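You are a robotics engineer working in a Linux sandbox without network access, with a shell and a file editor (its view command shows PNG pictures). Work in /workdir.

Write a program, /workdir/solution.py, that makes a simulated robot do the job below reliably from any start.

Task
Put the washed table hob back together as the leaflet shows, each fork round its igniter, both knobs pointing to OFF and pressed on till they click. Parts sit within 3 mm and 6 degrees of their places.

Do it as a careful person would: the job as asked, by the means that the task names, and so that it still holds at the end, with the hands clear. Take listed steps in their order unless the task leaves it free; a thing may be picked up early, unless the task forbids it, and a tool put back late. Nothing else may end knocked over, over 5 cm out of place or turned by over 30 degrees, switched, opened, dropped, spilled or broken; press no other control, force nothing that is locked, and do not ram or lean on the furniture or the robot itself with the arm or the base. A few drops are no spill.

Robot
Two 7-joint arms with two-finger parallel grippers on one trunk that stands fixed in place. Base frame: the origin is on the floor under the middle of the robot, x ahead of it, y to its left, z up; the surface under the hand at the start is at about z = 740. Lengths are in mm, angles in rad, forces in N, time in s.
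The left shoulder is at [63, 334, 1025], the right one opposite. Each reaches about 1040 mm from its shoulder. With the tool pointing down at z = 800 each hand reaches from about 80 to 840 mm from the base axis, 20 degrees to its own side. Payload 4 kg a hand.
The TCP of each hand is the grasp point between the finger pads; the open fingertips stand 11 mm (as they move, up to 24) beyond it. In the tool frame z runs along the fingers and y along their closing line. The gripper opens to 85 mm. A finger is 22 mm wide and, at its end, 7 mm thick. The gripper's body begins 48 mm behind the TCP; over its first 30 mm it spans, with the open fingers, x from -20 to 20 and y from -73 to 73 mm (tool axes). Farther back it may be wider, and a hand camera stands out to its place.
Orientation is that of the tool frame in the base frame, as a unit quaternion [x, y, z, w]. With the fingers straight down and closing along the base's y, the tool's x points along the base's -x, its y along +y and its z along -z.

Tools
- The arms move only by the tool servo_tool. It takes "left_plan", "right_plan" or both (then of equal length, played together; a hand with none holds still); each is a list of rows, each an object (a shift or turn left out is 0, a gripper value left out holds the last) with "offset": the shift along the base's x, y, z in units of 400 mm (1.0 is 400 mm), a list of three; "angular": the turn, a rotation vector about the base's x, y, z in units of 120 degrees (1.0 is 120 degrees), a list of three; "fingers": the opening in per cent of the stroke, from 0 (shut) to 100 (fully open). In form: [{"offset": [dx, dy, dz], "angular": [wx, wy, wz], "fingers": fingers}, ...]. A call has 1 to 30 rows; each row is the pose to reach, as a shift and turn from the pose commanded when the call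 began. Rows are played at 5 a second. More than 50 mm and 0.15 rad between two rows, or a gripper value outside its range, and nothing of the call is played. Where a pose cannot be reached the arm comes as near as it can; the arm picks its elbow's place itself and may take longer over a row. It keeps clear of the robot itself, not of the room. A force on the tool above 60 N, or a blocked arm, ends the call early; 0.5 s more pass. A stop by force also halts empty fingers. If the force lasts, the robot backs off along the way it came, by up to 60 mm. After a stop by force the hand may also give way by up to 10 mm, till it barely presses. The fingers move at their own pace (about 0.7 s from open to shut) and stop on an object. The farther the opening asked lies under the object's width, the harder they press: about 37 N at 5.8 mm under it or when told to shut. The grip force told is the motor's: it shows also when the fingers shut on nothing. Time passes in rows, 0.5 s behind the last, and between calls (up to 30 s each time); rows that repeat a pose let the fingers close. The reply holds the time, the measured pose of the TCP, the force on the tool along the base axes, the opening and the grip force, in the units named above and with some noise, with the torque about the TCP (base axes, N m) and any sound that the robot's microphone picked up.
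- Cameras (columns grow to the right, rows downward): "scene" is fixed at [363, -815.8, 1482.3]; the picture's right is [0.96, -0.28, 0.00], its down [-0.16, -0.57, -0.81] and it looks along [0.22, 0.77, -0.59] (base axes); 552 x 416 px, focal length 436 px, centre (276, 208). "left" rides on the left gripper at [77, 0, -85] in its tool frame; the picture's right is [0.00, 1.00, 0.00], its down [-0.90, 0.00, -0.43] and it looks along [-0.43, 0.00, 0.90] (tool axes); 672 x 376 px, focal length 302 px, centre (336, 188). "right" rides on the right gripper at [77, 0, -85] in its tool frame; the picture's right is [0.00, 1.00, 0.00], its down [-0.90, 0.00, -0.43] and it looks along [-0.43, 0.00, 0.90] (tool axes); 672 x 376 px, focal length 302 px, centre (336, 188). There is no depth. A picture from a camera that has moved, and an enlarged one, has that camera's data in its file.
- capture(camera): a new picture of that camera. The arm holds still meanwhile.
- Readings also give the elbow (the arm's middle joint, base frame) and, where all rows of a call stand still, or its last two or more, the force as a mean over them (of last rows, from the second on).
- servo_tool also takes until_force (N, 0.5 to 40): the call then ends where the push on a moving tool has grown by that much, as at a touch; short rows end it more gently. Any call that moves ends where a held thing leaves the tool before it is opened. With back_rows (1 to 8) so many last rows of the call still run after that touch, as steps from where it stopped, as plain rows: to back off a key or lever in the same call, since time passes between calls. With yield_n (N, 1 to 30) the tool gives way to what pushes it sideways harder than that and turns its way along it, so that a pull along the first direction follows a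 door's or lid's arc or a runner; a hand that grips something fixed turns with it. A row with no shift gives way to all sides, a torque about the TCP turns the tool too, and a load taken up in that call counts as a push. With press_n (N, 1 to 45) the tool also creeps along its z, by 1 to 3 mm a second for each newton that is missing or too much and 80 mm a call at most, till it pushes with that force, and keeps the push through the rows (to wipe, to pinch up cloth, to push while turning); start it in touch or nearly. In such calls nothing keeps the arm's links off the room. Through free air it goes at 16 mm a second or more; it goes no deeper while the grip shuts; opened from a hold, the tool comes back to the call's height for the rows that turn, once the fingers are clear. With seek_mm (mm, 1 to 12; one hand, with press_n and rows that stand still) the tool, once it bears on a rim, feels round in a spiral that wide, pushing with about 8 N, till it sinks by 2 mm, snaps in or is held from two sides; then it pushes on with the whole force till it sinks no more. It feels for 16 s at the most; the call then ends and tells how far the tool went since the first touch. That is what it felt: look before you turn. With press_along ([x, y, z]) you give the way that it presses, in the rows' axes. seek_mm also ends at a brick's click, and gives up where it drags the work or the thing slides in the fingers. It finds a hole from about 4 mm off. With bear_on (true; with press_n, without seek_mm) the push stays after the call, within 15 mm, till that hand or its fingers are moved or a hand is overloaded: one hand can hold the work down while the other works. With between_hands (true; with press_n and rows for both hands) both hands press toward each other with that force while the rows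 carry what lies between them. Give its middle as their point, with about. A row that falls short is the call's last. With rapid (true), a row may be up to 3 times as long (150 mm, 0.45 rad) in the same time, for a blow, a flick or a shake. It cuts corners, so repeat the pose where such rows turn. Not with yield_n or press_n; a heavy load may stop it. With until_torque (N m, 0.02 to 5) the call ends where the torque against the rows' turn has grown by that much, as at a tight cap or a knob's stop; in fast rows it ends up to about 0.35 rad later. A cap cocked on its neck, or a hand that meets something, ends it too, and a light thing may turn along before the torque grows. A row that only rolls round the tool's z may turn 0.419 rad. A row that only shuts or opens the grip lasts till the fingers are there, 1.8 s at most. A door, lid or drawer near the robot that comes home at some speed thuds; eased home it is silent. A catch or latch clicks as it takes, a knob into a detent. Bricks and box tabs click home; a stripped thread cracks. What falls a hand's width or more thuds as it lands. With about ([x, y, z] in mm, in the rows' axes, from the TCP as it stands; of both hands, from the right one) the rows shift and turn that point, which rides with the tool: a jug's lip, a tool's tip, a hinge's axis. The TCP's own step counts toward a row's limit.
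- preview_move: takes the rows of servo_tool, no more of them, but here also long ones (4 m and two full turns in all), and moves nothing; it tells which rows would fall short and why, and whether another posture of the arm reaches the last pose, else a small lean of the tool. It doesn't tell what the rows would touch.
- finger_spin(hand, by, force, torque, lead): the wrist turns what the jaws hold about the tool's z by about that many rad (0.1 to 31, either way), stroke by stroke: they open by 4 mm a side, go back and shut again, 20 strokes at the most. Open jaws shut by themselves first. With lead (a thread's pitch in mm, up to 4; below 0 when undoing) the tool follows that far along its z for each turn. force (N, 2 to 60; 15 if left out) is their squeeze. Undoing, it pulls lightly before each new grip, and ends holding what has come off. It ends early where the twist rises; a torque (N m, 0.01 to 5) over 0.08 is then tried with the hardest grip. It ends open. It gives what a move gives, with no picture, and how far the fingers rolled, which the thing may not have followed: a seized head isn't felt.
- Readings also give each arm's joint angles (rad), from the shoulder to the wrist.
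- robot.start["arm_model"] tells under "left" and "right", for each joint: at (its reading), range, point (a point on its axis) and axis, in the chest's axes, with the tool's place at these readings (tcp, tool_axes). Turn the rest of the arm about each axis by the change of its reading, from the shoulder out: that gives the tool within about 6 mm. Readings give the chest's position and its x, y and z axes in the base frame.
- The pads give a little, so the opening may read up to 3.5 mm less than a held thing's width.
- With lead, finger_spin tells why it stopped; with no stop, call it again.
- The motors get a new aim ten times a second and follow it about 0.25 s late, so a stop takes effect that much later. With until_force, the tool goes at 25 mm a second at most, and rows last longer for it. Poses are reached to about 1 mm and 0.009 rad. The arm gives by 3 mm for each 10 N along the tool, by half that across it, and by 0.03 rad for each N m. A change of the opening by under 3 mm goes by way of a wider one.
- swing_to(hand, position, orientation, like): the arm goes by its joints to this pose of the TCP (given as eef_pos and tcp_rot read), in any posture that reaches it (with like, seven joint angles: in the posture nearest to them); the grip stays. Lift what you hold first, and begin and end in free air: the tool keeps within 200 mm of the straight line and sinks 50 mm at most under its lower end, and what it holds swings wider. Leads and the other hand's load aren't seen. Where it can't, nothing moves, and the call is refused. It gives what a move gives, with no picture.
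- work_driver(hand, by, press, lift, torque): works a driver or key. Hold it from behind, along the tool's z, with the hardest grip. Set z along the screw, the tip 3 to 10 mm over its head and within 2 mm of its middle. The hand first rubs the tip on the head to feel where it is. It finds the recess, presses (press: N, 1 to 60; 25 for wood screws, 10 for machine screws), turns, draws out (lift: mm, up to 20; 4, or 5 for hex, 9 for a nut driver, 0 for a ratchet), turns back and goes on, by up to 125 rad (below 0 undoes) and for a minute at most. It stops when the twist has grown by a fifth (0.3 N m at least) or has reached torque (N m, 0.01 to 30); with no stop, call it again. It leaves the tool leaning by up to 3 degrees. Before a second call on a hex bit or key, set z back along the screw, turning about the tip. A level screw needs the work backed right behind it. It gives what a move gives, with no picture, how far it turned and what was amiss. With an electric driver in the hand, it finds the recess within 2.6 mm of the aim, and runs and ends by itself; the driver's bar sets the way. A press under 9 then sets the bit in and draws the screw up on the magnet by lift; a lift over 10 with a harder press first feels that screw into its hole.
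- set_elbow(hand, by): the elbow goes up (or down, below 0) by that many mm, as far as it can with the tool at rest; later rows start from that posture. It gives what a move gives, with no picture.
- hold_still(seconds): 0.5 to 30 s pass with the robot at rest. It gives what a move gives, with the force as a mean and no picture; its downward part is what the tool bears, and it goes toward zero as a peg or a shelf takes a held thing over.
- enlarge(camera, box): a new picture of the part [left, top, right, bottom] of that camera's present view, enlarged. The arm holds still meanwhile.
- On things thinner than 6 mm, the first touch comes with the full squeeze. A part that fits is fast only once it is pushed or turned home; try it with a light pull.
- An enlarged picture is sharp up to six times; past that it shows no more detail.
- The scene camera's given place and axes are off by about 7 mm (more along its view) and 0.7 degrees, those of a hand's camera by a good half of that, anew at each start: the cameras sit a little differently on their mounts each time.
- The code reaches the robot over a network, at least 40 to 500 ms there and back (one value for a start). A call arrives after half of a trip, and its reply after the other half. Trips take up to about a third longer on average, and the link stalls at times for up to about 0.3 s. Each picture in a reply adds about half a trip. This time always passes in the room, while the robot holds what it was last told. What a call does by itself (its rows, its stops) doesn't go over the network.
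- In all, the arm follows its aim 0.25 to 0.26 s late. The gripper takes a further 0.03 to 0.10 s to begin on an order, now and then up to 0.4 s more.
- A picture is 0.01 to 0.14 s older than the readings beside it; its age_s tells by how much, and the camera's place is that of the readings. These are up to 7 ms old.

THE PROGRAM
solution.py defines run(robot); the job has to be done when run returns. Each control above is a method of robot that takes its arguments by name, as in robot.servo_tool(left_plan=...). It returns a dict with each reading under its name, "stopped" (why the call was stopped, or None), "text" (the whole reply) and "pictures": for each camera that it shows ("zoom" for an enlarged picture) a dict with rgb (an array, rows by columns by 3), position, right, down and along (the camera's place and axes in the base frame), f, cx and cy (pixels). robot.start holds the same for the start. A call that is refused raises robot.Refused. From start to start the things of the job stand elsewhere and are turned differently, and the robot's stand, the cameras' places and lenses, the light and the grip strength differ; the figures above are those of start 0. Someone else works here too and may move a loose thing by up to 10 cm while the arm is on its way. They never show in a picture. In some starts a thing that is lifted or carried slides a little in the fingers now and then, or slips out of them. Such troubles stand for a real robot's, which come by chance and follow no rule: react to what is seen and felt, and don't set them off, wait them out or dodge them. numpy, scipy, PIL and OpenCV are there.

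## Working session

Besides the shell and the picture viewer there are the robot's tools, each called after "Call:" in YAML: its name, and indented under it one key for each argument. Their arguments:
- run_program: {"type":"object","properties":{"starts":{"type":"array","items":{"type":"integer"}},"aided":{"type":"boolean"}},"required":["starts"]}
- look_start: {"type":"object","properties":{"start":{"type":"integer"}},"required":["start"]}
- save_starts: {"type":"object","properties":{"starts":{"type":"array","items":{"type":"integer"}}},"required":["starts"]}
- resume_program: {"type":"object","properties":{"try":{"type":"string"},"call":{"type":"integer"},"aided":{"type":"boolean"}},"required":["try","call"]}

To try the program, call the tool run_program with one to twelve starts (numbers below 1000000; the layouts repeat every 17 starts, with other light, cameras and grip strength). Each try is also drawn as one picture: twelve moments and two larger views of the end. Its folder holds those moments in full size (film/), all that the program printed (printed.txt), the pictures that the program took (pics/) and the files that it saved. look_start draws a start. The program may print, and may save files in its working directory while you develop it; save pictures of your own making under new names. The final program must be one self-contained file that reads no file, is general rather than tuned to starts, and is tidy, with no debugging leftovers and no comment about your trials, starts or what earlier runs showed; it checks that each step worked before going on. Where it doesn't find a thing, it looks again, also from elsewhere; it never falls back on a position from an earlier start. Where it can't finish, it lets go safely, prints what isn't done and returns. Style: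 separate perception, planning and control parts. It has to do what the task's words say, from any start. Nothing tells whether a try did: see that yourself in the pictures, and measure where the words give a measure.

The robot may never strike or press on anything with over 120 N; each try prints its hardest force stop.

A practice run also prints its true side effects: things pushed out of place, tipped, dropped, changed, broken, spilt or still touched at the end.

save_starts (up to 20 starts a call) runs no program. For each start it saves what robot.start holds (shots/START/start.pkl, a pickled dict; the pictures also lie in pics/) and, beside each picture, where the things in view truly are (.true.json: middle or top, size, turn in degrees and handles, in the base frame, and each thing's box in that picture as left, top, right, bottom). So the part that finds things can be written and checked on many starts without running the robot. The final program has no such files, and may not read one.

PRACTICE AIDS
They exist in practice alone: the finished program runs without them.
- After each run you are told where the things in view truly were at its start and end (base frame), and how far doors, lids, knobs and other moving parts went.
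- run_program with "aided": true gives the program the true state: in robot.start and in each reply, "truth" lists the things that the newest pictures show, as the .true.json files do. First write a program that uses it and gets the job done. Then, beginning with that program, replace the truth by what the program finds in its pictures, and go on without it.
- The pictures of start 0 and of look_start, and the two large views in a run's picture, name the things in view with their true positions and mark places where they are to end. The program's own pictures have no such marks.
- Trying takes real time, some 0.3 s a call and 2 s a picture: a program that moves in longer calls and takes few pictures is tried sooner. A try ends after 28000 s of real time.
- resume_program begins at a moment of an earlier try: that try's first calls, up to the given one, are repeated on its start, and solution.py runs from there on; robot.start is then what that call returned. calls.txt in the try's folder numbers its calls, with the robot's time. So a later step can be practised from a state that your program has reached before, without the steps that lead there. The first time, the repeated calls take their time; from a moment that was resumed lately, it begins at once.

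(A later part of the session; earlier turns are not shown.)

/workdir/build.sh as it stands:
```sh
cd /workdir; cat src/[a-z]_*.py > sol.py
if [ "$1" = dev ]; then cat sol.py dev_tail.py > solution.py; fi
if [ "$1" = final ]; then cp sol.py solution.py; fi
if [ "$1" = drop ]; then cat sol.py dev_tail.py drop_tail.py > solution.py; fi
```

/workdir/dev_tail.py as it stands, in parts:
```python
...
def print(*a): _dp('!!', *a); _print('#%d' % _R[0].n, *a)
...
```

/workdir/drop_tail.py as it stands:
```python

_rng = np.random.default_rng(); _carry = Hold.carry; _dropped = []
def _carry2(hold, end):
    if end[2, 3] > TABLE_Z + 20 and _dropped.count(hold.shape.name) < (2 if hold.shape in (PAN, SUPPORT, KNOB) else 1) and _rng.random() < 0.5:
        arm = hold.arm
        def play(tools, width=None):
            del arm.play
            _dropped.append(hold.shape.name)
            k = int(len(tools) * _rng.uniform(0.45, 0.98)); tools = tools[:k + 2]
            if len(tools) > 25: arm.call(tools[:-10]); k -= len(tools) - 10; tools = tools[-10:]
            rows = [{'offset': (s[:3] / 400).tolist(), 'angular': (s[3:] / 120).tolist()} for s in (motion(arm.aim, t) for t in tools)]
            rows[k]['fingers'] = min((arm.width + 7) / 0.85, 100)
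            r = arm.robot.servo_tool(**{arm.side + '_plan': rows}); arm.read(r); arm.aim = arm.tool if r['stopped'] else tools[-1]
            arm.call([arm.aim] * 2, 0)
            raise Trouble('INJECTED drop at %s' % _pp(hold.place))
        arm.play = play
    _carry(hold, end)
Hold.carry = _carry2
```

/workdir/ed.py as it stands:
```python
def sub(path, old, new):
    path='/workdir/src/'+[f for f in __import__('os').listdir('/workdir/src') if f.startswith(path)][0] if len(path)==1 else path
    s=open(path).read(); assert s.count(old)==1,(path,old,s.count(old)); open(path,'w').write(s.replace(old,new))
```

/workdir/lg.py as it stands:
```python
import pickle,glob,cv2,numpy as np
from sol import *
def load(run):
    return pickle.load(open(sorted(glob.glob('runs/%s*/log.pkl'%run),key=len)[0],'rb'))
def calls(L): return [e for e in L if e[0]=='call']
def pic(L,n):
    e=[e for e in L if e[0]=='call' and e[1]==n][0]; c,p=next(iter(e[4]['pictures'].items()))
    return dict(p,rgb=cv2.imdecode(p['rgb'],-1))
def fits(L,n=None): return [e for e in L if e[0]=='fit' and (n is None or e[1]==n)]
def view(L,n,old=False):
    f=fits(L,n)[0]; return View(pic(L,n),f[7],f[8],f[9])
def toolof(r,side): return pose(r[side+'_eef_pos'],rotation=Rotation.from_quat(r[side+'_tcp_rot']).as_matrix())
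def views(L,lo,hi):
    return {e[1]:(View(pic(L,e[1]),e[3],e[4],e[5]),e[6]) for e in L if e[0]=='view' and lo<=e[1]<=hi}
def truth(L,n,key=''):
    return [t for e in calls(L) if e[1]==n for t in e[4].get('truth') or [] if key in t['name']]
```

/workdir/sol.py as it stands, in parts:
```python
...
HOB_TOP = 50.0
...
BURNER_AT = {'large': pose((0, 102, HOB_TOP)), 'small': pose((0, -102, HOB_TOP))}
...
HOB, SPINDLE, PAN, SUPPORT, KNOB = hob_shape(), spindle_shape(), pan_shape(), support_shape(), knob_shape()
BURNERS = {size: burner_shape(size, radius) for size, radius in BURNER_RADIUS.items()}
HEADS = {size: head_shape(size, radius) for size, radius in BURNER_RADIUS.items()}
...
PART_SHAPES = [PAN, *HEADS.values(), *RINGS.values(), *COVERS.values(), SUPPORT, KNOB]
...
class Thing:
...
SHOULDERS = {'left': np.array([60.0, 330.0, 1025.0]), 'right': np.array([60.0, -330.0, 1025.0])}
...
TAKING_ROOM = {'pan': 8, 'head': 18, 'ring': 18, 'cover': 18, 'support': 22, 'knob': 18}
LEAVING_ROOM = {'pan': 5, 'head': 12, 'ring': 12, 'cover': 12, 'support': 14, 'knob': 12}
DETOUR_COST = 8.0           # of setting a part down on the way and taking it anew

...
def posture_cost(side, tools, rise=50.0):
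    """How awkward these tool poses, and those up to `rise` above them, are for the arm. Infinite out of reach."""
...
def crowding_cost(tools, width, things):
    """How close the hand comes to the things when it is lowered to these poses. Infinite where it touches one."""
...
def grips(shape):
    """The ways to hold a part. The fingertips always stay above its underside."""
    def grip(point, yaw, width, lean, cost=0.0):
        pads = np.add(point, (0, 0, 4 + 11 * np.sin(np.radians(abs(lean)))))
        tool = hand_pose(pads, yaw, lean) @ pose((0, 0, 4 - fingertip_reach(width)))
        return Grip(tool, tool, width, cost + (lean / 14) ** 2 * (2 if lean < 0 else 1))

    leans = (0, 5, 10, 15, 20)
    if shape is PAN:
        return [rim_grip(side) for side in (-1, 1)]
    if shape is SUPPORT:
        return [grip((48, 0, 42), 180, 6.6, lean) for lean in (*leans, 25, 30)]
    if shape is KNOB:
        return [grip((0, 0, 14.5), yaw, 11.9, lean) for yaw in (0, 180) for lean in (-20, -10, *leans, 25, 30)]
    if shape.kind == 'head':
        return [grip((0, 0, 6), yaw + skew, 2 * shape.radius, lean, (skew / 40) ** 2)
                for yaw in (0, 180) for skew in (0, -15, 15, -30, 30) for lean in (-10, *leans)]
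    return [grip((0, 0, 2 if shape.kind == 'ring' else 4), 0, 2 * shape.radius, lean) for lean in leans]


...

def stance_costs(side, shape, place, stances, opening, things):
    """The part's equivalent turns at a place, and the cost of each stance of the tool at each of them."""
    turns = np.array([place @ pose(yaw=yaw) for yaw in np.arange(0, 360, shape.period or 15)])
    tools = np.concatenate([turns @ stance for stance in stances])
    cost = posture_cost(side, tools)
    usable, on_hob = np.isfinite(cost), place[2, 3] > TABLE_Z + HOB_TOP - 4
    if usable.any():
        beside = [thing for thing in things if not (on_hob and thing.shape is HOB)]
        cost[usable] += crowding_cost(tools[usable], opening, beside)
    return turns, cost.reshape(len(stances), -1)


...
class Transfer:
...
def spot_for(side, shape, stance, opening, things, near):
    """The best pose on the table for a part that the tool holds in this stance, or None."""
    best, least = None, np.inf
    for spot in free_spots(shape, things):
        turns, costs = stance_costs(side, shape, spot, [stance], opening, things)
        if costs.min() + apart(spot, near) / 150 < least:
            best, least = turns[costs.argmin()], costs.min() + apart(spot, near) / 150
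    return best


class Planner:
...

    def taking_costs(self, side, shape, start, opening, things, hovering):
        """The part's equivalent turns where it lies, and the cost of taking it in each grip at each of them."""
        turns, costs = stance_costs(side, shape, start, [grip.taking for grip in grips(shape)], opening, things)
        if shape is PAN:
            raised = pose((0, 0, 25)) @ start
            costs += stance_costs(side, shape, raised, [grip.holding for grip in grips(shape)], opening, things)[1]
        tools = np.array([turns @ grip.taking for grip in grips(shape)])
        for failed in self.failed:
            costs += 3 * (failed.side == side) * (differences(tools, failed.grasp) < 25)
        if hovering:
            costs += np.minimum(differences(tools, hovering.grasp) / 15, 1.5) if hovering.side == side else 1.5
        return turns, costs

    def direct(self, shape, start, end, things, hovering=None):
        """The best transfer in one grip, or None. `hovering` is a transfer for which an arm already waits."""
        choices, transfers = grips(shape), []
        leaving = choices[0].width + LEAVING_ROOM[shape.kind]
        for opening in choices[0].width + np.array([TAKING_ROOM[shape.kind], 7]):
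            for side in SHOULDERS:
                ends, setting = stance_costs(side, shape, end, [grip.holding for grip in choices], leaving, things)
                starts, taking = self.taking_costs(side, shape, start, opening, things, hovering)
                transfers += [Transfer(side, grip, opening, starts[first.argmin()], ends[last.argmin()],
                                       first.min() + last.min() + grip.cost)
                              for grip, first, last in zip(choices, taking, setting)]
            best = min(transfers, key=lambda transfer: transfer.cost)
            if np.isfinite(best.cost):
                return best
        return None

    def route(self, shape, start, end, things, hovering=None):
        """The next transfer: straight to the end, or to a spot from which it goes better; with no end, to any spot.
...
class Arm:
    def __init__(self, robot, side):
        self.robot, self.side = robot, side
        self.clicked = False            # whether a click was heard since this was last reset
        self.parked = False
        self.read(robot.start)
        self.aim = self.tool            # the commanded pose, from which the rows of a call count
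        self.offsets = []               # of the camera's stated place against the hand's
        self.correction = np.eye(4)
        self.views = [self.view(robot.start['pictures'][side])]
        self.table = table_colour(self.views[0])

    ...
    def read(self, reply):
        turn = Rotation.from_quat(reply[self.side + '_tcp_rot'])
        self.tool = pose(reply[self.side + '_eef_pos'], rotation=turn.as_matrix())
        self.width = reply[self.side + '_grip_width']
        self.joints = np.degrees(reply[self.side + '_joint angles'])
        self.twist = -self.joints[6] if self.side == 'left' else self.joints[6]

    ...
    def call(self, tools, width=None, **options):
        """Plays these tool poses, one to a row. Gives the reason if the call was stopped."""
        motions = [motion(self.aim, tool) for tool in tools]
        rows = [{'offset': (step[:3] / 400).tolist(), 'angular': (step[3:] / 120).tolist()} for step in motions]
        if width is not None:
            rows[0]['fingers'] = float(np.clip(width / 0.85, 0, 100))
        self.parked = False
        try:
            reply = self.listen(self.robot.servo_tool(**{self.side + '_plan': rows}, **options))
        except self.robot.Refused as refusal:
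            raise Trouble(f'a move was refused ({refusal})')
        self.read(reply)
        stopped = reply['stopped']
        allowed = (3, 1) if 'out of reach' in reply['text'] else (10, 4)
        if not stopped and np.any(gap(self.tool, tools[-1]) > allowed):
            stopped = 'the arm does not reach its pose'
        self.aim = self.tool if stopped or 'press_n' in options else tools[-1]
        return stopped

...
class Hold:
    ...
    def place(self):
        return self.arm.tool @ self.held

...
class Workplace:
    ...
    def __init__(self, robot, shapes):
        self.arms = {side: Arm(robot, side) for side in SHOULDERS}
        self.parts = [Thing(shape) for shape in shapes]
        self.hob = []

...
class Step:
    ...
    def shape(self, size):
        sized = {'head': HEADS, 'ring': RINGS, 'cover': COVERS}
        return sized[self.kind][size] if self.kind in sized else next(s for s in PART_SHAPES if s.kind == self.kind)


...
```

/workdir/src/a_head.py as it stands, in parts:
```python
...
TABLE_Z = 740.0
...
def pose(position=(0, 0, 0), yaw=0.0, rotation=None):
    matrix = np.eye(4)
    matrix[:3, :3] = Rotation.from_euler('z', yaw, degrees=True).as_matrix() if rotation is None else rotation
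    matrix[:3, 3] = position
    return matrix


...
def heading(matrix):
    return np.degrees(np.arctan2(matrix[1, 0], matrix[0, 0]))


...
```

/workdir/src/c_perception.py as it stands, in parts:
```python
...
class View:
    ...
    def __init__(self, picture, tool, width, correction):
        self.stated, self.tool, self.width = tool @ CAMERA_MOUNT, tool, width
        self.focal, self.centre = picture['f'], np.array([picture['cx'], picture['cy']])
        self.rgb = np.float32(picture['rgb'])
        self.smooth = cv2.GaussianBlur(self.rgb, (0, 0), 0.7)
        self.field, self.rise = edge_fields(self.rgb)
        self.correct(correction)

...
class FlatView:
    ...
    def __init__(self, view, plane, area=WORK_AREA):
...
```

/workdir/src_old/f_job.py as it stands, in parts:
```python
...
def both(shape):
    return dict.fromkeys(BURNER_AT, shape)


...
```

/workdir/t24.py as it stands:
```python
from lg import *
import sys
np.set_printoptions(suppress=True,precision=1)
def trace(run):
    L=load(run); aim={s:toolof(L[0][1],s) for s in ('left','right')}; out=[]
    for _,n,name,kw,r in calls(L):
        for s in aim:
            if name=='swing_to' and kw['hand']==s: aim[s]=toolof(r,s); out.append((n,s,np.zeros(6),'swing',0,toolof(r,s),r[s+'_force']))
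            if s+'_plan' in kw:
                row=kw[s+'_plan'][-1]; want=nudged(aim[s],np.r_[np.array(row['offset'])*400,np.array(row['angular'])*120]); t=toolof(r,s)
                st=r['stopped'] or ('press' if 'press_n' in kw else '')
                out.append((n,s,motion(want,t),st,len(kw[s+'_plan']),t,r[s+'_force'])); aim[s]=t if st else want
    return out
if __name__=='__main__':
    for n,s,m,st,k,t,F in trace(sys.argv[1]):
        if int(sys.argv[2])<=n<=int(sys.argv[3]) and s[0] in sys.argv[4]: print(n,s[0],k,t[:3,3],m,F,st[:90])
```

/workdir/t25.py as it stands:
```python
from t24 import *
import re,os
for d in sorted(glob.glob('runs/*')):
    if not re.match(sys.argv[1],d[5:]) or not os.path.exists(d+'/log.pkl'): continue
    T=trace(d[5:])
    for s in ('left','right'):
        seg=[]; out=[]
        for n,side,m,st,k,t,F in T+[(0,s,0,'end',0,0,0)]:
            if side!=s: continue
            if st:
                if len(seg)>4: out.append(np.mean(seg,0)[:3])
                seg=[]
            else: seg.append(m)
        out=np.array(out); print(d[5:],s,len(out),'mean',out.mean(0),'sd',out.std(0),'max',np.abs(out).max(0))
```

```bash
cd /workdir && cat > e1.py <<'E'
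from ed import sub
sub('e','''    def __init__(self, robot, side):
        self.robot, self.side = robot, side
''','''    def __init__(self, robot, side, both):
        self.robot, self.side, self.both = robot, side, both
''')
sub('e','''        self.read(reply)
        stopped = reply['stopped']
''','''        self.read(reply)
        stopped = reply['stopped']
        for arm in self.both.values() if stopped else ():   # a stop makes both arms keep the poses that they are in
            arm.read(reply)
            arm.aim = arm.tool
''')
sub('f','''        self.arms = {side: Arm(robot, side) for side in SHOULDERS}
''','''        self.arms = {}
        self.arms.update((side, Arm(robot, side, self.arms)) for side in SHOULDERS)
''')
sub('d','''        return [grip((0, 0, 14.5), yaw, 11.9, lean) for yaw in (0, 180) for lean in (-20, -10, *leans, 25, 30)]
    if shape.kind == 'head':
        return [grip((0, 0, 6), yaw + skew, 2 * shape.radius, lean, (skew / 40) ** 2)
                for yaw in (0, 180) for skew in (0, -15, 15, -30, 30) for lean in (-10, *leans)]
''','''        by_bar = [grip((0, 0, 14.5), yaw, 11.9, lean) for yaw in (0, 180) for lean in (-20, -10, *leans, 25, 30)]
        by_skirt = [grip((0, 0, 2), yaw, 35.6, lean, 25) for yaw in range(0, 360, 45) for lean in (0, 15)]
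        return by_bar + by_skirt
    if shape.kind == 'head':
        by_rim = [grip((0, 0, 6), yaw + skew, 2 * shape.radius, lean, (skew / 40) ** 2)
                  for yaw in (0, 180) for skew in (0, -15, 15, -30, 30) for lean in (-10, *leans)]
        by_fork = [grip((20 - shape.radius / 2, 0, 6), yaw, 40 + shape.radius, lean, 25)
                   for yaw in (-90, 90) for lean in (0, 15)]
        return by_rim + by_fork
''')
sub('d','''def stance_costs(side, shape, place, stances, opening, things):
    """The part's equivalent turns at a place, and the cost of each stance of the tool at each of them."""
    turns = np.array([place @ pose(yaw=yaw) for yaw in np.arange(0, 360, shape.period or 15)])
    tools = np.concatenate([turns @ stance for stance in stances])
    cost = posture_cost(side, tools)
    usable, on_hob = np.isfinite(cost), place[2, 3] > TABLE_Z + HOB_TOP - 4
    if usable.any():
        beside = [thing for thing in things if not (on_hob and thing.shape is HOB)]
        cost[usable] += crowding_cost(tools[usable], opening, beside)
    return turns, cost.reshape(len(stances), -1)
''','''def stance_costs(side, shape, place, stances, openings, things):
    """The part's equivalent turns at a place, and the cost of each stance of the tool at each of them."""
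    turns = np.array([place @ pose(yaw=yaw) for yaw in np.arange(0, 360, shape.period or 15)])
    tools, openings = np.concatenate([turns @ stance for stance in stances]), np.repeat(openings, len(turns))
    cost = posture_cost(side, tools)
    beside = [thing for thing in things if thing.shape is not HOB or place[2, 3] < TABLE_Z + HOB_TOP - 4]
    for opening in np.unique(openings[np.isfinite(cost)]):
        usable = np.isfinite(cost) & (openings == opening)
        cost[usable] += crowding_cost(tools[usable], opening, beside)
    return turns, cost.reshape(len(stances), -1)
''')
sub('d','[stance], opening, things)','[stance], [opening], things)')
sub('d','''    def taking_costs(self, side, shape, start, opening, things, hovering):
        """The part's equivalent turns where it lies, and the cost of taking it in each grip at each of them."""
        turns, costs = stance_costs(side, shape, start, [grip.taking for grip in grips(shape)], opening, things)
''','''    def taking_costs(self, side, shape, start, openings, things, hovering):
        """The part's equivalent turns where it lies, and the cost of taking it in each grip at each of them."""
        turns, costs = stance_costs(side, shape, start, [grip.taking for grip in grips(shape)], openings, things)
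''')
sub('d','for grip in grips(shape)], opening, things)[1]','for grip in grips(shape)], openings, things)[1]')
sub('d','''        leaving = choices[0].width + LEAVING_ROOM[shape.kind]
        for opening in choices[0].width + np.array([TAKING_ROOM[shape.kind], 7]):
            for side in SHOULDERS:
                ends, setting = stance_costs(side, shape, end, [grip.holding for grip in choices], leaving, things)
                starts, taking = self.taking_costs(side, shape, start, opening, things, hovering)
                transfers += [Transfer(side, grip, opening, starts[first.argmin()], ends[last.argmin()],
                                       first.min() + last.min() + grip.cost)
                              for grip, first, last in zip(choices, taking, setting)]
            best = min(transfers, key=lambda transfer: transfer.cost)
            if np.isfinite(best.cost):
                return best
        return None
''','''        widths, stances = np.array([grip.width for grip in choices]), [grip.holding for grip in choices]
        for room, tightness in ((TAKING_ROOM[shape.kind], 0), (7, TIGHT_COST)):
            openings = np.minimum(widths + room, 85)
            for side in SHOULDERS:
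                ends, setting = stance_costs(side, shape, end, stances, widths + LEAVING_ROOM[shape.kind], things)
                starts, taking = self.taking_costs(side, shape, start, openings, things, hovering)
                transfers += [Transfer(side, grip, opening, starts[first.argmin()], ends[last.argmin()],
                                       first.min() + last.min() + grip.cost + tightness)
                              for grip, opening, first, last in zip(choices, openings, taking, setting)]
            best = min(transfers, key=cost_of)
            if best.cost < TIGHT_COST:
                break
        return best if np.isfinite(best.cost) else None
''')
sub('d','''DETOUR_COST = 8.0 ''','''TIGHT_COST = 10.0           # of going down round a part with the fingers hardly wider than it
DETOUR_COST = 8.0 ''')
E
python3 e1.py && sh build.sh dev && cat > t27.py <<'E'
from lg import *
import time
L=load('026_start11')
f=[e for e in L if e[0]=='fallen'][-1]
SH={s.name:s for s in [*PART_SHAPES,HOB,SPINDLE,*BURNERS.values()]}
things=[Thing(SH[n],p) for n,p in f[4] if n!='small burner head']
hob=things[0].place
seat=hob@BURNER_AT['small']; seat=pose(np.r_[seat[:2,3],797],heading(hob)+180)
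t0=time.time(); t,last=Planner().route(HEADS['small'],pose((513.2,47.7,740),84.4),seat,things)
print(t and (t.side,t.cost,t.grip.width,t.opening,t.end[:3,3]),last,time.time()-t0)
E
python3 t27.py
```

```text
('right', np.float64(27.400590048452848), 63.0, np.float64(81.0), array([696.04292831, -12.07733224, 797.        ])) True 14.820567846298218
```

Call:
run_program:
  starts: [34,35,37,39,42,47,48,50]
  aided: true

```text
start 34: the program ran to its end; ended at 458 s after 249 calls; force stops 0; side effects: none; picture: runs/027_start34/film.png
truly, at the start (base frame, mm): table hob middle [728.0, 141.0, 780.0], turned -94.0 degrees; drip pan middle [565.0, 579.0, 745.0], turned -157.0 degrees; large burner head middle [494.0, 402.0, 751.0], turned -83.0 degrees; large flame ring middle [355.0, 361.0, 745.0], turned -172.0 degrees; large flame cover middle [431.0, 128.0, 747.0], turned -37.0 degrees; pan support middle [826.0, 529.0, 770.0], turned 48.0 degrees; drip pan middle [432.0, -181.0, 745.0], turned -132.0 degrees; small burner head middle [499.0, 280.0, 751.0], turned -137.0 degrees; small flame ring middle [503.0, 28.0, 745.0], turned -157.0 degrees; small flame cover middle [363.0, 233.0, 747.0], turned -115.0 degrees; pan support middle [846.0, -251.0, 770.0], turned 23.0 degrees; hob knob middle [348.0, 496.0, 754.0], turned 102.0 degrees; hob knob middle [693.0, -148.0, 754.0], turned -65.0 degrees
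truly, at the end (base frame, mm): table hob middle [728.0, 141.0, 780.0], turned -94.0 degrees; drip pan middle [754.0, 241.0, 795.0], turned 169.0 degrees; large burner head middle [748.0, 242.0, 808.0], turned -95.0 degrees; large flame ring middle [753.0, 241.0, 821.0], turned -79.0 degrees; large flame cover middle [753.0, 241.0, 828.0], turned -27.0 degrees; pan support middle [754.0, 242.0, 820.0], turned -4.0 degrees; drip pan middle [739.0, 38.0, 795.0], turned -151.0 degrees; small burner head middle [730.0, 39.0, 808.0], turned -95.0 degrees; small flame ring middle [739.0, 37.0, 821.0], turned -144.0 degrees; small flame cover middle [739.0, 38.0, 828.0], turned -29.0 degrees; pan support middle [738.0, 38.0, 820.0], turned 86.0 degrees; hob knob middle [629.0, 188.0, 806.0], turned -94.0 degrees; hob knob middle [623.0, 109.0, 806.0], turned -94.0 degrees
#48    search drip pan (564.7 579.6 740.0 h0.0 t0.0)
#249 The hob is put together.
#249 robot 458s real 621s

start 35: the program ran to its end; ended at 514 s after 231 calls; force stops 0; side effects: none; picture: runs/027_start35/film.png
truly, at the start (base frame, mm): table hob middle [718.0, 32.0, 780.0], turned 82.0 degrees; drip pan middle [520.0, 469.0, 745.0], turned -14.0 degrees; large burner head middle [392.0, 264.0, 751.0], turned 154.0 degrees; large flame ring middle [571.0, 320.0, 745.0], turned -117.0 degrees; large flame cover middle [397.0, 166.0, 747.0], turned -98.0 degrees; pan support middle [754.0, 436.0, 770.0], turned -48.0 degrees; drip pan middle [473.0, -303.0, 745.0], turned -109.0 degrees; small burner head middle [479.0, -145.0, 751.0], turned 25.0 degrees; small flame ring middle [373.0, -6.0, 745.0], turned -74.0 degrees; small flame cover middle [434.0, 80.0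, 747.0], turned 42.0 degrees; pan support middle [806.0, -372.0, 770.0], turned 116.0 degrees; hob knob middle [513.0, 171.0, 754.0], turned 106.0 degrees; hob knob middle [462.0, -2.0, 754.0], turned 172.0 degrees
truly, at the end (base frame, mm): table hob middle [718.0, 32.0, 780.0], turned 82.0 degrees; drip pan middle [715.0, 136.0, 795.0], turned -50.0 degrees; large burner head middle [691.0, -68.0, 808.0], turned 81.0 degrees; large flame ring middle [686.0, -67.0, 821.0], turned -158.0 degrees; large flame cover middle [685.0, -67.0, 828.0], turned -166.0 degrees; pan support middle [715.0, 135.0, 820.0], turned -98.0 degrees; drip pan middle [685.0, -66.0, 795.0], turned -87.0 degrees; small burner head middle [724.0, 133.0, 808.0], turned 82.0 degrees; small flame cover middle [714.0, 135.0, 828.0], turned 33.0 degrees; pan support middle [685.0, -67.0, 820.0], turned 172.0 degrees; hob knob middle [813.0, -23.0, 806.0], turned 82.0 degrees; hob knob middle [825.0, 56.0, 806.0], turned 81.0 degrees
#231 The hob is put together.
#231 robot 514s real 642s

start 37: the program ran to its end; ended at 420 s after 228 calls; force stops 0; side effects: none; picture: runs/027_start37/film.png
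truly, at the start (base frame, mm): table hob middle [702.0, 163.0, 780.0], turned -88.0 degrees; drip pan middle [498.0, 605.0, 745.0], turned 104.0 degrees; large burner head middle [420.0, 450.0, 751.0], turned 118.0 degrees; large flame ring middle [347.0, 245.0, 745.0], turned 158.0 degrees; large flame cover middle [443.0, 103.0, 747.0], turned 110.0 degrees; pan support middle [776.0, 566.0, 770.0], turned -22.0 degrees; drip pan middle [496.0, -313.0, 745.0], turned 102.0 degrees; small burner head middle [391.0, -44.0, 751.0], turned 62.0 degrees; small flame ring middle [513.0, 9.0, 745.0], turned 62.0 degrees; small flame cover middle [489.0, 303.0, 747.0], turned 101.0 degrees; pan support middle [858.0, -200.0, 770.0], turned -172.0 degrees; hob knob middle [605.0, 408.0, 754.0], turned 85.0 degrees; hob knob middle [484.0, -96.0, 754.0], turned -135.0 degrees
truly, at the end (base frame, mm): table hob middle [702.0, 163.0, 780.0], turned -88.0 degrees; drip pan middle [717.0, 265.0, 795.0], turned 61.0 degrees; large burner head middle [711.0, 266.0, 808.0], turned -88.0 degrees; large flame ring middle [717.0, 266.0, 821.0], turned -178.0 degrees; large flame cover middle [717.0, 265.0, 828.0], turned 141.0 degrees; pan support middle [717.0, 266.0, 820.0], turned -88.0 degrees; drip pan middle [723.0, 62.0, 795.0], turned 122.0 degrees; small burner head middle [715.0, 61.0, 808.0], turned -89.0 degrees; small flame cover middle [723.0, 62.0, 828.0], turned 118.0 degrees; pan support middle [723.0, 63.0, 820.0], turned -178.0 degrees; hob knob middle [601.0, 120.0, 806.0], turned -88.0 degrees; hob knob middle [598.0, 200.0, 806.0], turned -89.0 degrees
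#228 The hob is put together.
#228 robot 420s real 550s

start 39: the program ran to its end; ended at 497 s after 234 calls; force stops 0; side effects: none; picture: runs/027_start39/film.png
truly, at the start (base frame, mm): table hob middle [663.0, 118.0, 780.0], turned -87.0 degrees; drip pan middle [479.0, 490.0, 745.0], turned -180.0 degrees; large burner head middle [361.0, 277.0, 751.0], turned -81.0 degrees; large flame ring middle [452.0, 290.0, 745.0], turned -75.0 degrees; large flame cover middle [428.0, 151.0, 747.0], turned -119.0 degrees; pan support middle [699.0, 534.0, 770.0], turned -42.0 degrees; drip pan middle [405.0, -320.0, 745.0], turned 51.0 degrees; small burner head middle [428.0, 18.0, 751.0], turned -37.0 degrees; small flame ring middle [732.0, -159.0, 745.0], turned -52.0 degrees; small flame cover middle [450.0, -141.0, 747.0], turned -76.0 degrees; pan support middle [763.0, -323.0, 770.0], turned -83.0 degrees; hob knob middle [330.0, 200.0, 754.0], turned 6.0 degrees; hob knob middle [341.0, 96.0, 754.0], turned -111.0 degrees
truly, at the end (base frame, mm): table hob middle [663.0, 118.0, 780.0], turned -87.0 degrees; drip pan middle [676.0, 220.0, 795.0], turned 153.0 degrees; large burner head middle [671.0, 220.0, 808.0], turned -88.0 degrees; large flame ring middle [676.0, 220.0, 821.0], turned -87.0 degrees; large flame cover middle [677.0, 219.0, 828.0], turned -101.0 degrees; pan support middle [676.0, 221.0, 820.0], turned -88.0 degrees; drip pan middle [686.0, 17.0, 795.0], turned 57.0 degrees; small burner head middle [676.0, 16.0, 808.0], turned -87.0 degrees; small flame ring middle [685.0, 16.0, 821.0], turned -18.0 degrees; small flame cover middle [685.0, 16.0, 828.0], turned -43.0 degrees; pan support middle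 [685.0, 16.0, 820.0], turned 2.0 degrees; hob knob middle [559.0, 153.0, 806.0], turned -87.0 degrees; hob knob middle [563.0, 73.0, 806.0], turned -87.0 degrees
#36    search pan support (699.0 533.9 740.0 h3.4 t0.0)
#234 The hob is put together.
#234 robot 497s real 654s

start 42: the program ran to its end; ended at 419 s after 248 calls; force stops 0; side effects: none; picture: runs/027_start42/film.png
truly, at the start (base frame, mm): table hob middle [731.0, 221.0, 780.0], turned -83.0 degrees; drip pan middle [448.0, 653.0, 745.0], turned -110.0 degrees; large burner head middle [385.0, 443.0, 751.0], turned 80.0 degrees; large flame ring middle [516.0, 251.0, 745.0], turned 0.0 degrees; large flame cover middle [404.0, 311.0, 747.0], turned 42.0 degrees; pan support middle [755.0, 624.0, 770.0], turned -112.0 degrees; drip pan middle [438.0, -258.0, 745.0], turned -48.0 degrees; small burner head middle [356.0, 46.0, 751.0], turned -30.0 degrees; small flame ring middle [509.0, 74.0, 745.0], turned 18.0 degrees; small flame cover middle [516.0, -69.0, 747.0], turned 49.0 degrees; pan support middle [698.0, -174.0, 770.0], turned 160.0 degrees; hob knob middle [499.0, 370.0, 754.0], turned -48.0 degrees; hob knob middle [372.0, 215.0, 754.0], turned 162.0 degrees
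truly, at the end (base frame, mm): table hob middle [731.0, 221.0, 780.0], turned -83.0 degrees; drip pan middle [737.0, 324.0, 795.0], turned -147.0 degrees; large burner head middle [731.0, 324.0, 808.0], turned -83.0 degrees; large flame ring middle [737.0, 324.0, 821.0], turned 22.0 degrees; large flame cover middle [738.0, 325.0, 828.0], turned 34.0 degrees; pan support middle [737.0, 324.0, 820.0], turned -83.0 degrees; drip pan middle [762.0, 122.0, 795.0], turned -57.0 degrees; small burner head middle [752.0, 120.0, 808.0], turned -83.0 degrees; small flame cover middle [761.0, 121.0, 828.0], turned 85.0 degrees; pan support middle [762.0, 121.0, 820.0], turned -173.0 degrees; hob knob middle [625.0, 248.0, 806.0], turned -83.0 degrees; hob knob middle [635.0, 169.0, 806.0], turned -83.0 degrees
#86 small burner head: stopped in row 10 (left hand): the held thing left the tool; the commanded pose is now the measured one
#89    search small burner head (464.1 21.0 740.0 h-134.4 t0.0)
#161    search small flame cover (515.8 -68.6 740.0 h0.0 t0.0)
#248 The hob is put together.
#248 robot 419s real 578s

start 47: the program ran to its end; ended at 483 s after 242 calls; force stops 0; side effects: none; picture: runs/027_start47/film.png
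truly, at the start (base frame, mm): table hob middle [718.0, 49.0, 780.0], turned -84.0 degrees; drip pan middle [502.0, 556.0, 745.0], turned 114.0 degrees; large burner head middle [570.0, 359.0, 751.0], turned -90.0 degrees; large flame ring middle [488.0, 195.0, 745.0], turned 28.0 degrees; large flame cover middle [503.0, 59.0, 747.0], turned -131.0 degrees; pan support middle [813.0, 404.0, 770.0], turned 20.0 degrees; drip pan middle [457.0, -404.0, 745.0], turned 126.0 degrees; small burner head middle [397.0, -174.0, 751.0], turned 78.0 degrees; small flame ring middle [501.0, -113.0, 745.0], turned -109.0 degrees; small flame cover middle [405.0, 59.0, 747.0], turned 102.0 degrees; pan support middle [823.0, -323.0, 770.0], turned -120.0 degrees; hob knob middle [388.0, 247.0, 754.0], turned -4.0 degrees; hob knob middle [342.0, -9.0, 754.0], turned -78.0 degrees
truly, at the end (base frame, mm): table hob middle [718.0, 49.0, 780.0], turned -84.0 degrees; drip pan middle [725.0, 153.0, 795.0], turned 62.0 degrees; large burner head middle [721.0, 152.0, 808.0], turned -84.0 degrees; large flame cover middle [726.0, 152.0, 828.0], turned -125.0 degrees; pan support middle [726.0, 153.0, 820.0], turned 6.0 degrees; drip pan middle [746.0, -49.0, 795.0], turned 134.0 degrees; small burner head middle [739.0, -51.0, 808.0], turned -84.0 degrees; small flame cover middle [747.0, -49.0, 828.0], turned 93.0 degrees; pan support middle [746.0, -50.0, 820.0], turned -84.0 degrees; hob knob middle [613.0, 78.0, 806.0], turned -84.0 degrees; hob knob middle [621.0, -1.0, 806.0], turned -84.0 degrees
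#71    search large burner head (633.8 369.3 740.0 h-171.7 t0.0)
#242 The hob is put together.
#242 robot 483s real 641s

start 48: the program ran to its end; ended at 432 s after 239 calls; force stops 0; side effects: none; picture: runs/027_start48/film.png
truly, at the start (base frame, mm): table hob middle [658.0, 77.0, 780.0], turned 93.0 degrees; drip pan middle [454.0, 437.0, 745.0], turned 98.0 degrees; large burner head middle [430.0, 289.0, 751.0], turned -75.0 degrees; large flame ring middle [406.0, -120.0, 745.0], turned 176.0 degrees; large flame cover middle [376.0, 42.0, 747.0], turned -147.0 degrees; pan support middle [742.0, 406.0, 770.0], turned 5.0 degrees; drip pan middle [385.0, -354.0, 745.0], turned 22.0 degrees; small burner head middle [545.0, -273.0, 751.0], turned -88.0 degrees; small flame ring middle [433.0, 144.0, 745.0], turned -4.0 degrees; small flame cover middle [311.0, -116.0, 747.0], turned -11.0 degrees; pan support middle [715.0, -297.0, 770.0], turned 112.0 degrees; hob knob middle [291.0, 163.0, 754.0], turned -91.0 degrees; hob knob middle [459.0, -38.0, 754.0], turned 125.0 degrees
truly, at the end (base frame, mm): table hob middle [658.0, 77.0, 780.0], turned 93.0 degrees; drip pan middle [634.0, 178.0, 795.0], turned 38.0 degrees; large burner head middle [652.0, -25.0, 808.0], turned 93.0 degrees; large flame ring middle [646.0, -26.0, 821.0], turned 168.0 degrees; large flame cover middle [646.0, -25.0, 828.0], turned 171.0 degrees; pan support middle [634.0, 179.0, 820.0], turned -87.0 degrees; drip pan middle [646.0, -26.0, 795.0], turned 22.0 degrees; small burner head middle [643.0, 178.0, 808.0], turned 93.0 degrees; small flame cover middle [635.0, 179.0, 828.0], turned 21.0 degrees; pan support middle [646.0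, -25.0, 820.0], turned -177.0 degrees; hob knob middle [762.0, 43.0, 806.0], turned 93.0 degrees; hob knob middle [758.0, 123.0, 806.0], turned 93.0 degrees
#239 The hob is put together.
#239 robot 432s real 574s

start 50: the program ran to its end; ended at 415 s after 238 calls; force stops 0; side effects: none; picture: runs/027_start50/film.png
truly, at the start (base frame, mm): table hob middle [687.0, 267.0, 780.0], turned -88.0 degrees; drip pan middle [531.0, 669.0, 745.0], turned -175.0 degrees; large burner head middle [485.0, 471.0, 751.0], turned -107.0 degrees; large flame ring middle [442.0, 126.0, 745.0], turned -85.0 degrees; large flame cover middle [332.0, 174.0, 747.0], turned -177.0 degrees; pan support middle [747.0, 714.0, 770.0], turned 112.0 degrees; drip pan middle [527.0, -232.0, 745.0], turned 2.0 degrees; small burner head middle [409.0, 24.0, 751.0], turned 13.0 degrees; small flame ring middle [375.0, 311.0, 745.0], turned -32.0 degrees; small flame cover middle [460.0, 243.0, 747.0], turned 115.0 degrees; pan support middle [878.0, -123.0, 770.0], turned 8.0 degrees; hob knob middle [826.0, 530.0, 754.0], turned 49.0 degrees; hob knob middle [657.0, -37.0, 754.0], turned 142.0 degrees
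truly, at the end (base frame, mm): table hob middle [687.0, 267.0, 780.0], turned -88.0 degrees; drip pan middle [702.0, 370.0, 795.0], turned 141.0 degrees; large burner head middle [695.0, 369.0, 808.0], turned -87.0 degrees; large flame ring middle [702.0, 369.0, 821.0], turned -43.0 degrees; large flame cover middle [702.0, 370.0, 828.0], turned -145.0 degrees; pan support middle [701.0, 369.0, 820.0], turned 2.0 degrees; drip pan middle [709.0, 166.0, 795.0], turned -10.0 degrees; small burner head middle [700.0, 165.0, 808.0], turned -87.0 degrees; small flame ring middle [709.0, 166.0, 821.0], turned -38.0 degrees; small flame cover middle [709.0, 165.0, 828.0], turned 117.0 degrees; pan support middle [710.0, 166.0, 820.0], turned 2.0 degrees; hob knob middle [587.0, 223.0, 806.0], turned -88.0 degrees; hob knob middle [584.0, 303.0, 806.0], turned -88.0 degrees
#238 The hob is put together.
#238 robot 415s real 568s
```

```bash
cd /workdir && ls runs/027_start34 && cat st.py && cat tv.py | head -30 && python3 t26.py 027 | head -2; grep -c "lower short" runs/027*/dev.txt; grep -h "lower short" runs/027*/dev.txt | awk '{print $4}' | sort -n | tail -12 | tr '\n' ' '
```

```text
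calls.txt
dev.txt
film
film.png
log.pkl
pics
printed.txt
solution.py
"""statistics over runs: shut widths, inspect margins"""
from lg import *
import sys,collections,re
np.set_printoptions(suppress=True,precision=2,linewidth=200)
M=collections.defaultdict(list); Q=collections.defaultdict(list); W=collections.defaultdict(list)
for run in sys.argv[1:]:
  for path in sorted(glob.glob('runs/%s*/log.pkl'%run)):
    L=pickle.load(open(path,'rb')); name=path.split('/')[1]; cur=None; pend=[]; lastcalls=[]
    for e in L:
        if e[0]=='call':
            lastcalls=(lastcalls+[e[2]])[-3:]
            for side in ('left','right'):
                p=e[3].get(side+'_plan')
                if p and p[0].get('fingers')==0: W[cur].append(e[4][side+'_grip_width'])
        if e[0]=='fit':
            kind=[s for s in PART_SHAPES+list(BURNERS.values())+[SPINDLE] if s.name==e[3]][0].kind
            if e[11]=='confirm': cur=e[3]
            ctx=e[11]
            if ctx=='inspect' and lastcalls[0]=='capture': ctx='review'
            if e[2]!='refine': Q[kind,ctx].append(e[6]/CLEAR_SCORE[kind]); pend=[]; key=(kind,ctx); nn=e[1]
        if e[0]=='mis' and e[3]=='inspect':
            pend.append(e[4])
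            if len(pend)==2:
                off=np.r_[pend[0][:2],pend[1][2:]]; M[key].append(off)
                if off.max()>0.85: print(name,nn,key,off)
for k,v in sorted(W.items()): print(k,np.sort(v).tolist() if 'pan' in k else np.percentile(v,[0,50,100]))
for k,v in sorted(M.items()): v=np.array(v); print(k,len(v),'med',np.median(v,0),'p90',np.percentile(v,90,axis=0),'q',np.percentile(Q[k],[0,10,50]))
for k,v in sorted(Q.items()):
    if k not in M: print(k,len(v),np.percentile(v,[0,10,50]))
D=collections.defaultdict(list)
for run in sys.argv[1:]:
  for path in sorted(glob.glob('runs/%s*/log.pkl'%run)):
    L=pickle.load(open(path,'rb'))
    for a,e in zip(L,L[1:]):
        if e[0]=='mis' and a[0]=='fit' and a[2]=='fit_held':
            D[e[2].split()[-1]].append(e[4])
            if e[4].max()>0.8: print('down',path.split('/')[1],e[1],e[2],e[4])
for k,v in sorted(D.items()): v=np.array(v); print('down',k,len(v),'med',np.median(v,0),'p90',np.percentile(v,90,axis=0))
from sol import *
import pickle,mont
MOUNT=pose((76.83,0,-85.10),rotation=np.array([[0,1,0],[-0.9027,0,-0.4303],[-0.4303,0,0.9027]]).T)
SH={s.name:s for s in PART_SHAPES+[HOB]}
def mk(pic,w=85,corr=np.eye(4)): return View(pic,camera_pose(pic)@inverse(MOUNT),w,corr)
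def tplace(t):
    s=SH[t['name']]; c=np.array(t['centre'],float); c[2]=t['foot_top_z'][0]; y=t['yaw']
    if s.kind=='head': c+=direction(y+90)*(40-s.radius)/2; y-=90
    if s.kind=='knob': y+=90
    if s.kind=='support': y+=45
    if s is HOB: y+=90; c+=17.7*direction(y)
    return s,pose(c,y)
def draw(view,fits,k=2,crop=None,mask=True,others=()):
    im=cv2.resize(np.uint8(view.rgb[...,::-1]),None,fx=k,fy=k,interpolation=cv2.INTER_CUBIC)
    if mask:
        cs,_=cv2.findContours(view.open,cv2.RETR_LIST,cv2.CHAIN_APPROX_SIMPLE)
        cv2.polylines(im,[c*k for c in cs],True,(255,0,255),1)
    allp=[]
    for s,p in fits:
        px=view.outline(s,p,others).pixels; allp+=list(px)
        for q in px: cv2.circle(im,(int((q[0]*k-.5)*16),int((q[1]*k-.5)*16)),12,(0,255,0),-1,cv2.LINE_AA,4)
    if crop and allp:
        a=np.array(allp); lo=np.maximum(a.min(0)-crop,0)*k; hi=(a.max(0)+crop)*k
        im=im[int(lo[1]):int(hi[1]),int(lo[0]):int(hi[0])]
    return im
 83 sd [0.62 0.59 0.43] max [3.07 3.73 1.22] [1.54 1.54 1.58 1.61 1.71 1.98 2.48 4.84]
s 83 sd [0.43 0.49 0.3 ] max [3.07 3.73 0.75] [0.83 0.83 0.84 0.84 0.86 0.95 1.02 4.84]
runs/027_start34/dev.txt:12
runs/027_start35/dev.txt:12
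runs/027_start37/dev.txt:12
runs/027_start39/dev.txt:12
runs/027_start42/dev.txt:13
runs/027_start47/dev.txt:12
runs/027_start48/dev.txt:13
runs/027_start50/dev.txt:13
0.8 0.8 1.0 1.0 1.0 1.0 1.1 1.2 1.6 6.7 9.6 10.2 
```

```bash
cd /workdir && sed -i "s/                out.append((n,s,motion(want,t),st,len(kw\[s+'_plan'\]),t,r\[s+'_force'\])); aim\[s\]=t if st else want/&\n                if r['stopped']: aim={k:toolof(r,k) for k in aim}/" t24.py && python3 t25.py 027 | awk '{print}' | cut -c1-110 | grep -E "max \[[2-9]|max .* [2-9]\.[0-9 ]"; python3 st.py 027; grep -B6 -A8 -E "lower short (6.7|9.6|10.2)" runs/027*/dev.txt | cut -c6-190
```

```text
027_start42 left 11 mean [-0.3 -0.3  0.1] sd [0.9 1.2 0.3] max [3.1 3.7 0.5]
027_start47 85 ('head', 'inspect') [ 0.26  1.    0.03 -0.  ]
027_start48 224 ('pan', 'review') [ 0.05  0.    0.98 -0.22]
027_start48 228 ('pan', 'review') [ 0.16  0.    0.89 -0.2 ]
drip pan [3.4, 3.5, 3.5, 3.6, 3.6, 3.6, 3.8, 4.1, 4.4, 4.4, 4.7, 5.1, 5.1, 5.2, 5.2, 5.2]
hob knob [11.8 12.  12.2]
large burner head [57.  57.9 58.3]
large flame cover [59.4 59.8 60.1]
large flame ring [57.3  57.55 58.  ]
pan support [6.5, 6.5, 6.5, 6.6, 6.6, 6.7, 6.7, 6.8, 6.8, 6.8, 6.9, 6.9, 6.9, 7.0, 7.0, 7.1]
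small burner head [45.5 45.7 46.3]
small flame cover [47.3 48.  48.1]
small flame ring [45.3  45.65 45.9 ]
('cover', 'inspect') 17 med [ 0.28  0.   -0.12  0.29] p90 [0.35 0.   0.14 0.5 ] q [0.76 0.78 0.9 ]
('cover', 'review') 15 med [ 0.34  0.   -0.04  0.19] p90 [0.49 0.   0.39 0.38] q [0.96 0.99 1.05]
('head', 'inspect') 16 med [ 0.19  0.06  0.18 -0.18] p90 [0.38 0.29 0.31 0.  ] q [0.69 0.88 1.03]
('head', 'review') 1 med [ 0.17  0.13 -0.05  0.1 ] p90 [ 0.17  0.13 -0.05  0.1 ] q [1.12 1.12 1.12]
('knob', 'inspect') 16 med [ 0.13  0.07  0.37 -0.49] p90 [ 0.22  0.17  0.54 -0.12] q [0.89 0.99 1.07]
('knob', 'review') 16 med [ 0.1   0.1   0.18 -0.2 ] p90 [0.16 0.22 0.33 0.27] q [0.97 1.01 1.12]
('pan', 'inspect') 17 med [0.15 0.   0.01 0.03] p90 [0.36 0.   0.14 0.1 ] q [0.83 0.88 0.99]
('pan', 'review') 17 med [ 0.16  0.    0.45 -0.15] p90 [ 0.37  0.    0.75 -0.  ] q [1.03 1.04 1.1 ]
('ring', 'inspect') 16 med [ 0.16  0.   -0.33  0.28] p90 [0.27 0.   0.1  0.44] q [0.9  0.95 1.05]
('support', 'inspect') 17 med [ 0.26  0.02 -0.03  0.09] p90 [0.38 0.04 0.06 0.28] q [0.97 1.01 1.05]
('support', 'review') 15 med [ 0.26  0.02 -0.07  0.14] p90 [0.39 0.04 0.08 0.33] q [0.97 0.98 1.03]
('cover', 'confirm') 17 [0.74 0.77 0.88]
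('cover', 'watch') 32 [0.81 0.86 0.97]
('fixture', 'sight_base') 48 [0.56 0.75 0.93]
('head', 'confirm') 18 [0.05 0.76 1.04]
('head', 'sight_base') 16 [0.73 0.82 0.92]
('head', 'watch') 34 [0.64 0.72 0.79]
('knob', 'confirm') 17 [0.89 0.92 1.  ]
('knob', 'watch') 17 [0.69 0.96 1.08]
('pan', 'confirm') 16 [0.91 0.94 1.06]
('pan', 'sight_base') 16 [0.82 0.91 1.04]
('pan', 'watch') 32 [0.74 0.79 0.85]
('ring', 'confirm') 16 [0.92 0.93 1.01]
('ring', 'sight_base') 16 [0.82 0.89 0.99]
('ring', 'watch') 32 [0.73 0.86 0.98]
('support', 'confirm') 16 [0.91 0.92 0.97]
('support', 'watch') 32 [0.71 0.79 0.87]
down 027_start42 108 small burner head [ 1.75  0.31  3.02 -3.  ]
down 027_start48 92 small burner head [ 0.32  0.07  1.51 -1.93]
down cover 16 med [0.22 0.   0.03 0.05] p90 [0.35 0.   0.1  0.31]
down head 18 med [ 0.3   0.04  0.16 -0.13] p90 [0.48 0.15 0.74 0.06]
down pan 16 med [ 0.23  0.    0.13 -0.02] p90 [0.35 0.   0.25 0.06]
down ring 16 med [ 0.2   0.    0.11 -0.02] p90 [0.3  0.   0.27 0.09]
down support 16 med [ 0.21  0.02  0.13 -0.1 ] p90 [0.33 0.06 0.22 0.06]
027_start35/dev.txt-   => inspect hob knob True
027_start35/dev.txt-   #202 confirm    locate   hob knob          q0.89 c1.00 d[-0.2 0.5 0.0] r[0.0 0.0 0.2] (462.1 -1.6 740.0 h-97.6 t0.0)
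027_start35/dev.txt-457s hob knob left last=True cost 4.8 lean 25 from az-40 d526 tw123 to az-20 d804 tw12
027_start35/dev.txt-   #206 took w12.0 F[0.0, 0.1, 0.1]
027_start35/dev.txt-   #208 watch      fit_held hob knob          q0.86 c0.54 d[0.1 -0.1 0.1] r[0.3 0.1 -0.1] (798.1 60.1 859.8 h172.0 t0.2)
027_start35/dev.txt-   #208 sight_base locate   spindle           q0.56 c0.71 d[1.4 -0.4 0.0] r[0.0 0.0 -0.0] (826.1 56.4 790.0 h171.7 t0.0)
027_start35/dev.txt:   #210 lower short 10.2 off [ 0.1 -0.5] F[-1.8, 0.7, -0.3]
027_start35/dev.txt-     call 211 {'press_n': 22, 'seek_mm': 4, 'press_along': [0, 0, -1]} stopped: stopped in row 3 (left hand): it sank and bears again, or is held from two sides; the
027_start35/dev.txt-   #214 inspect    locate   hob knob          q0.89 c0.93 d[0.0 -0.2 0.0] r[0.0 0.0 -0.9] (824.6 56.2 792.0 h170.7 t0.0)
027_start35/dev.txt-   #214 inspect    refine   hob knob          q0.92 c0.93 d[-0.3 -0.3 -0.8] r[-1.9 0.3 2.9] (824.4 55.9 791.2 h173.6 t1.9)
027_start35/dev.txt-      misfit inspect [ 0.22  0.23  0.   -0.  ]
027_start35/dev.txt-      misfit inspect [ 0.35  0.42 -0.03  0.22]
027_start35/dev.txt-   => inspect hob knob True
027_start35/dev.txt-   #218 inspect    locate   drip pan          q1.06 c0.95 d[-0.1 0.0 0.0] r[0.0 0.0 0.0] (684.8 -66.6 790.0 h81.0 t0.0)
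027_start35/dev.txt-   #218 inspect    refine   drip pan          q1.01 c0.89 d[0.1 0.0 0.5] r[0.1 0.7 -0.0] (684.9 -66.6 790.5 h81.0 t0.8)

027_start42/dev.txt-193s review done
027_start42/dev.txt-   #99 confirm    locate   small burner head q0.94 c1.00 d[-0.2 0.2 0.0] r[0.0 0.0 -0.2] (463.9 21.2 740.0 h-134.6 t0.0)
027_start42/dev.txt-196s small burner head left last=True cost 1.3 lean 10 from az-38 d508 tw83 to az-17 d729 tw23
027_start42/dev.txt-   #103 took w45.9 F[-0.5, 1.0, -1.1]
027_start42/dev.txt-   #105 watch      fit_held small burner head q0.88 c0.91 d[5.7 0.1 -0.3] r[-0.4 0.9 -1.3] (735.9 116.6 833.0 h-172.1 t1.5)
027_start42/dev.txt-   #105 sight_base locate   small burner      q0.93 c0.80 d[0.2 -0.3 0.0] r[0.0 0.0 -0.0] (761.5 121.6 790.0 h6.9 t0.0)
027_start42/dev.txt:   #107 lower short 9.6 off [-2.4 -2.7] F[1.0, 0.7, 1.1]
027_start42/dev.txt-   #108 watch      fit_held small burner head q1.01 c0.90 d[-0.9 0.1 -1.0] r[-0.3 -7.6 1.0] (757.7 118.9 807.5 h-174.5 t7.6)
027_start42/dev.txt-      misfit  [ 1.75  0.31  3.02 -3.  ]
027_start42/dev.txt-   #111 lower short 1.6 off [ 0.1 -0.4] F[-0.2, 1.5, 1.4]
027_start42/dev.txt-   #112 watch      fit_held small burner head q0.80 c0.90 d[-0.2 0.0 -0.1] r[0.0 -0.1 0.0] (761.7 121.3 798.4 h-173.2 t0.5)
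027_start42/dev.txt-      misfit  [ 0.17  0.01  0.41 -0.48]
027_start42/dev.txt-   #115 inspect    locate   small burner head q0.97 c1.00 d[-0.5 -0.0 0.0] r[0.0 0.0 0.3] (760.8 121.3 797.0 h-172.9 t0.0)
027_start42/dev.txt-   #115 inspect    refine   small burner head q0.98 c1.00 d[-0.1 0.4 0.9] r[1.0 0.6 0.3] (760.7 121.7 797.9 h-172.6 t1.1)
027_start42/dev.txt-      misfit inspect [ 0.31  0.05  0.   -0.  ]

027_start48/dev.txt-   => inspect large burner head True
027_start48/dev.txt-   #82 confirm    locate   small burner head q0.91 c1.00 d[1.0 -0.6 0.0] r[0.0 0.0 0.1] (553.6 -272.3 740.0 h-177.7 t0.0)
027_start48/dev.txt-171s small burner head right last=True cost 5.7 lean 15 from az7 d501 tw-155 to az42 d763 tw-8
027_start48/dev.txt-   #86 took w45.6 F[-0.2, 1.2, -0.7]
027_start48/dev.txt-   #89 watch      fit_held small burner head q0.76 c0.92 d[-0.1 0.1 0.2] r[-0.1 0.7 0.1] (612.2 163.0 831.3 h3.1 t0.7)
027_start48/dev.txt-   #89 sight_base locate   small burner      q0.82 c0.76 d[0.4 -0.5 0.0] r[0.0 0.0 0.0] (634.5 178.1 790.0 h-176.8 t0.0)
027_start48/dev.txt:   #91 lower short 6.7 off [0.8 0. ] F[-0.5, -0.2, -0.9]
027_start48/dev.txt-   #92 watch      fit_held small burner head q0.81 c0.91 d[0.0 -0.0 -0.0] r[-0.0 -0.2 0.3] (635.5 178.5 803.6 h2.9 t0.2)
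027_start48/dev.txt-      misfit  [ 0.32  0.07  1.51 -1.93]
027_start48/dev.txt-   #95 lower short 0.1 off [-0.6  0.7] F[0.4, 0.2, 1.0]
027_start48/dev.txt-   #96 watch      fit_held small burner head q0.77 c0.91 d[0.3 0.1 -0.3] r[-0.1 0.4 0.2] (634.2 179.0 797.6 h3.2 t0.6)
027_start48/dev.txt-      misfit  [ 0.32  0.    0.17 -0.14]
027_start48/dev.txt-   #100 inspect    locate   small burner head q1.10 c1.00 d[-0.4 -0.1 0.0] r[0.0 0.0 -0.0] (634.3 177.8 797.0 h3.2 t0.0)
027_start48/dev.txt-   #100 inspect    refine   small burner head q1.12 c1.00 d[0.3 0.1 0.9] r[0.0 -0.2 0.1] (634.6 178.0 797.9 h3.4 t0.2)
027_start48/dev.txt-      misfit inspect [ 0.19  0.    0.   -0.  ]
```

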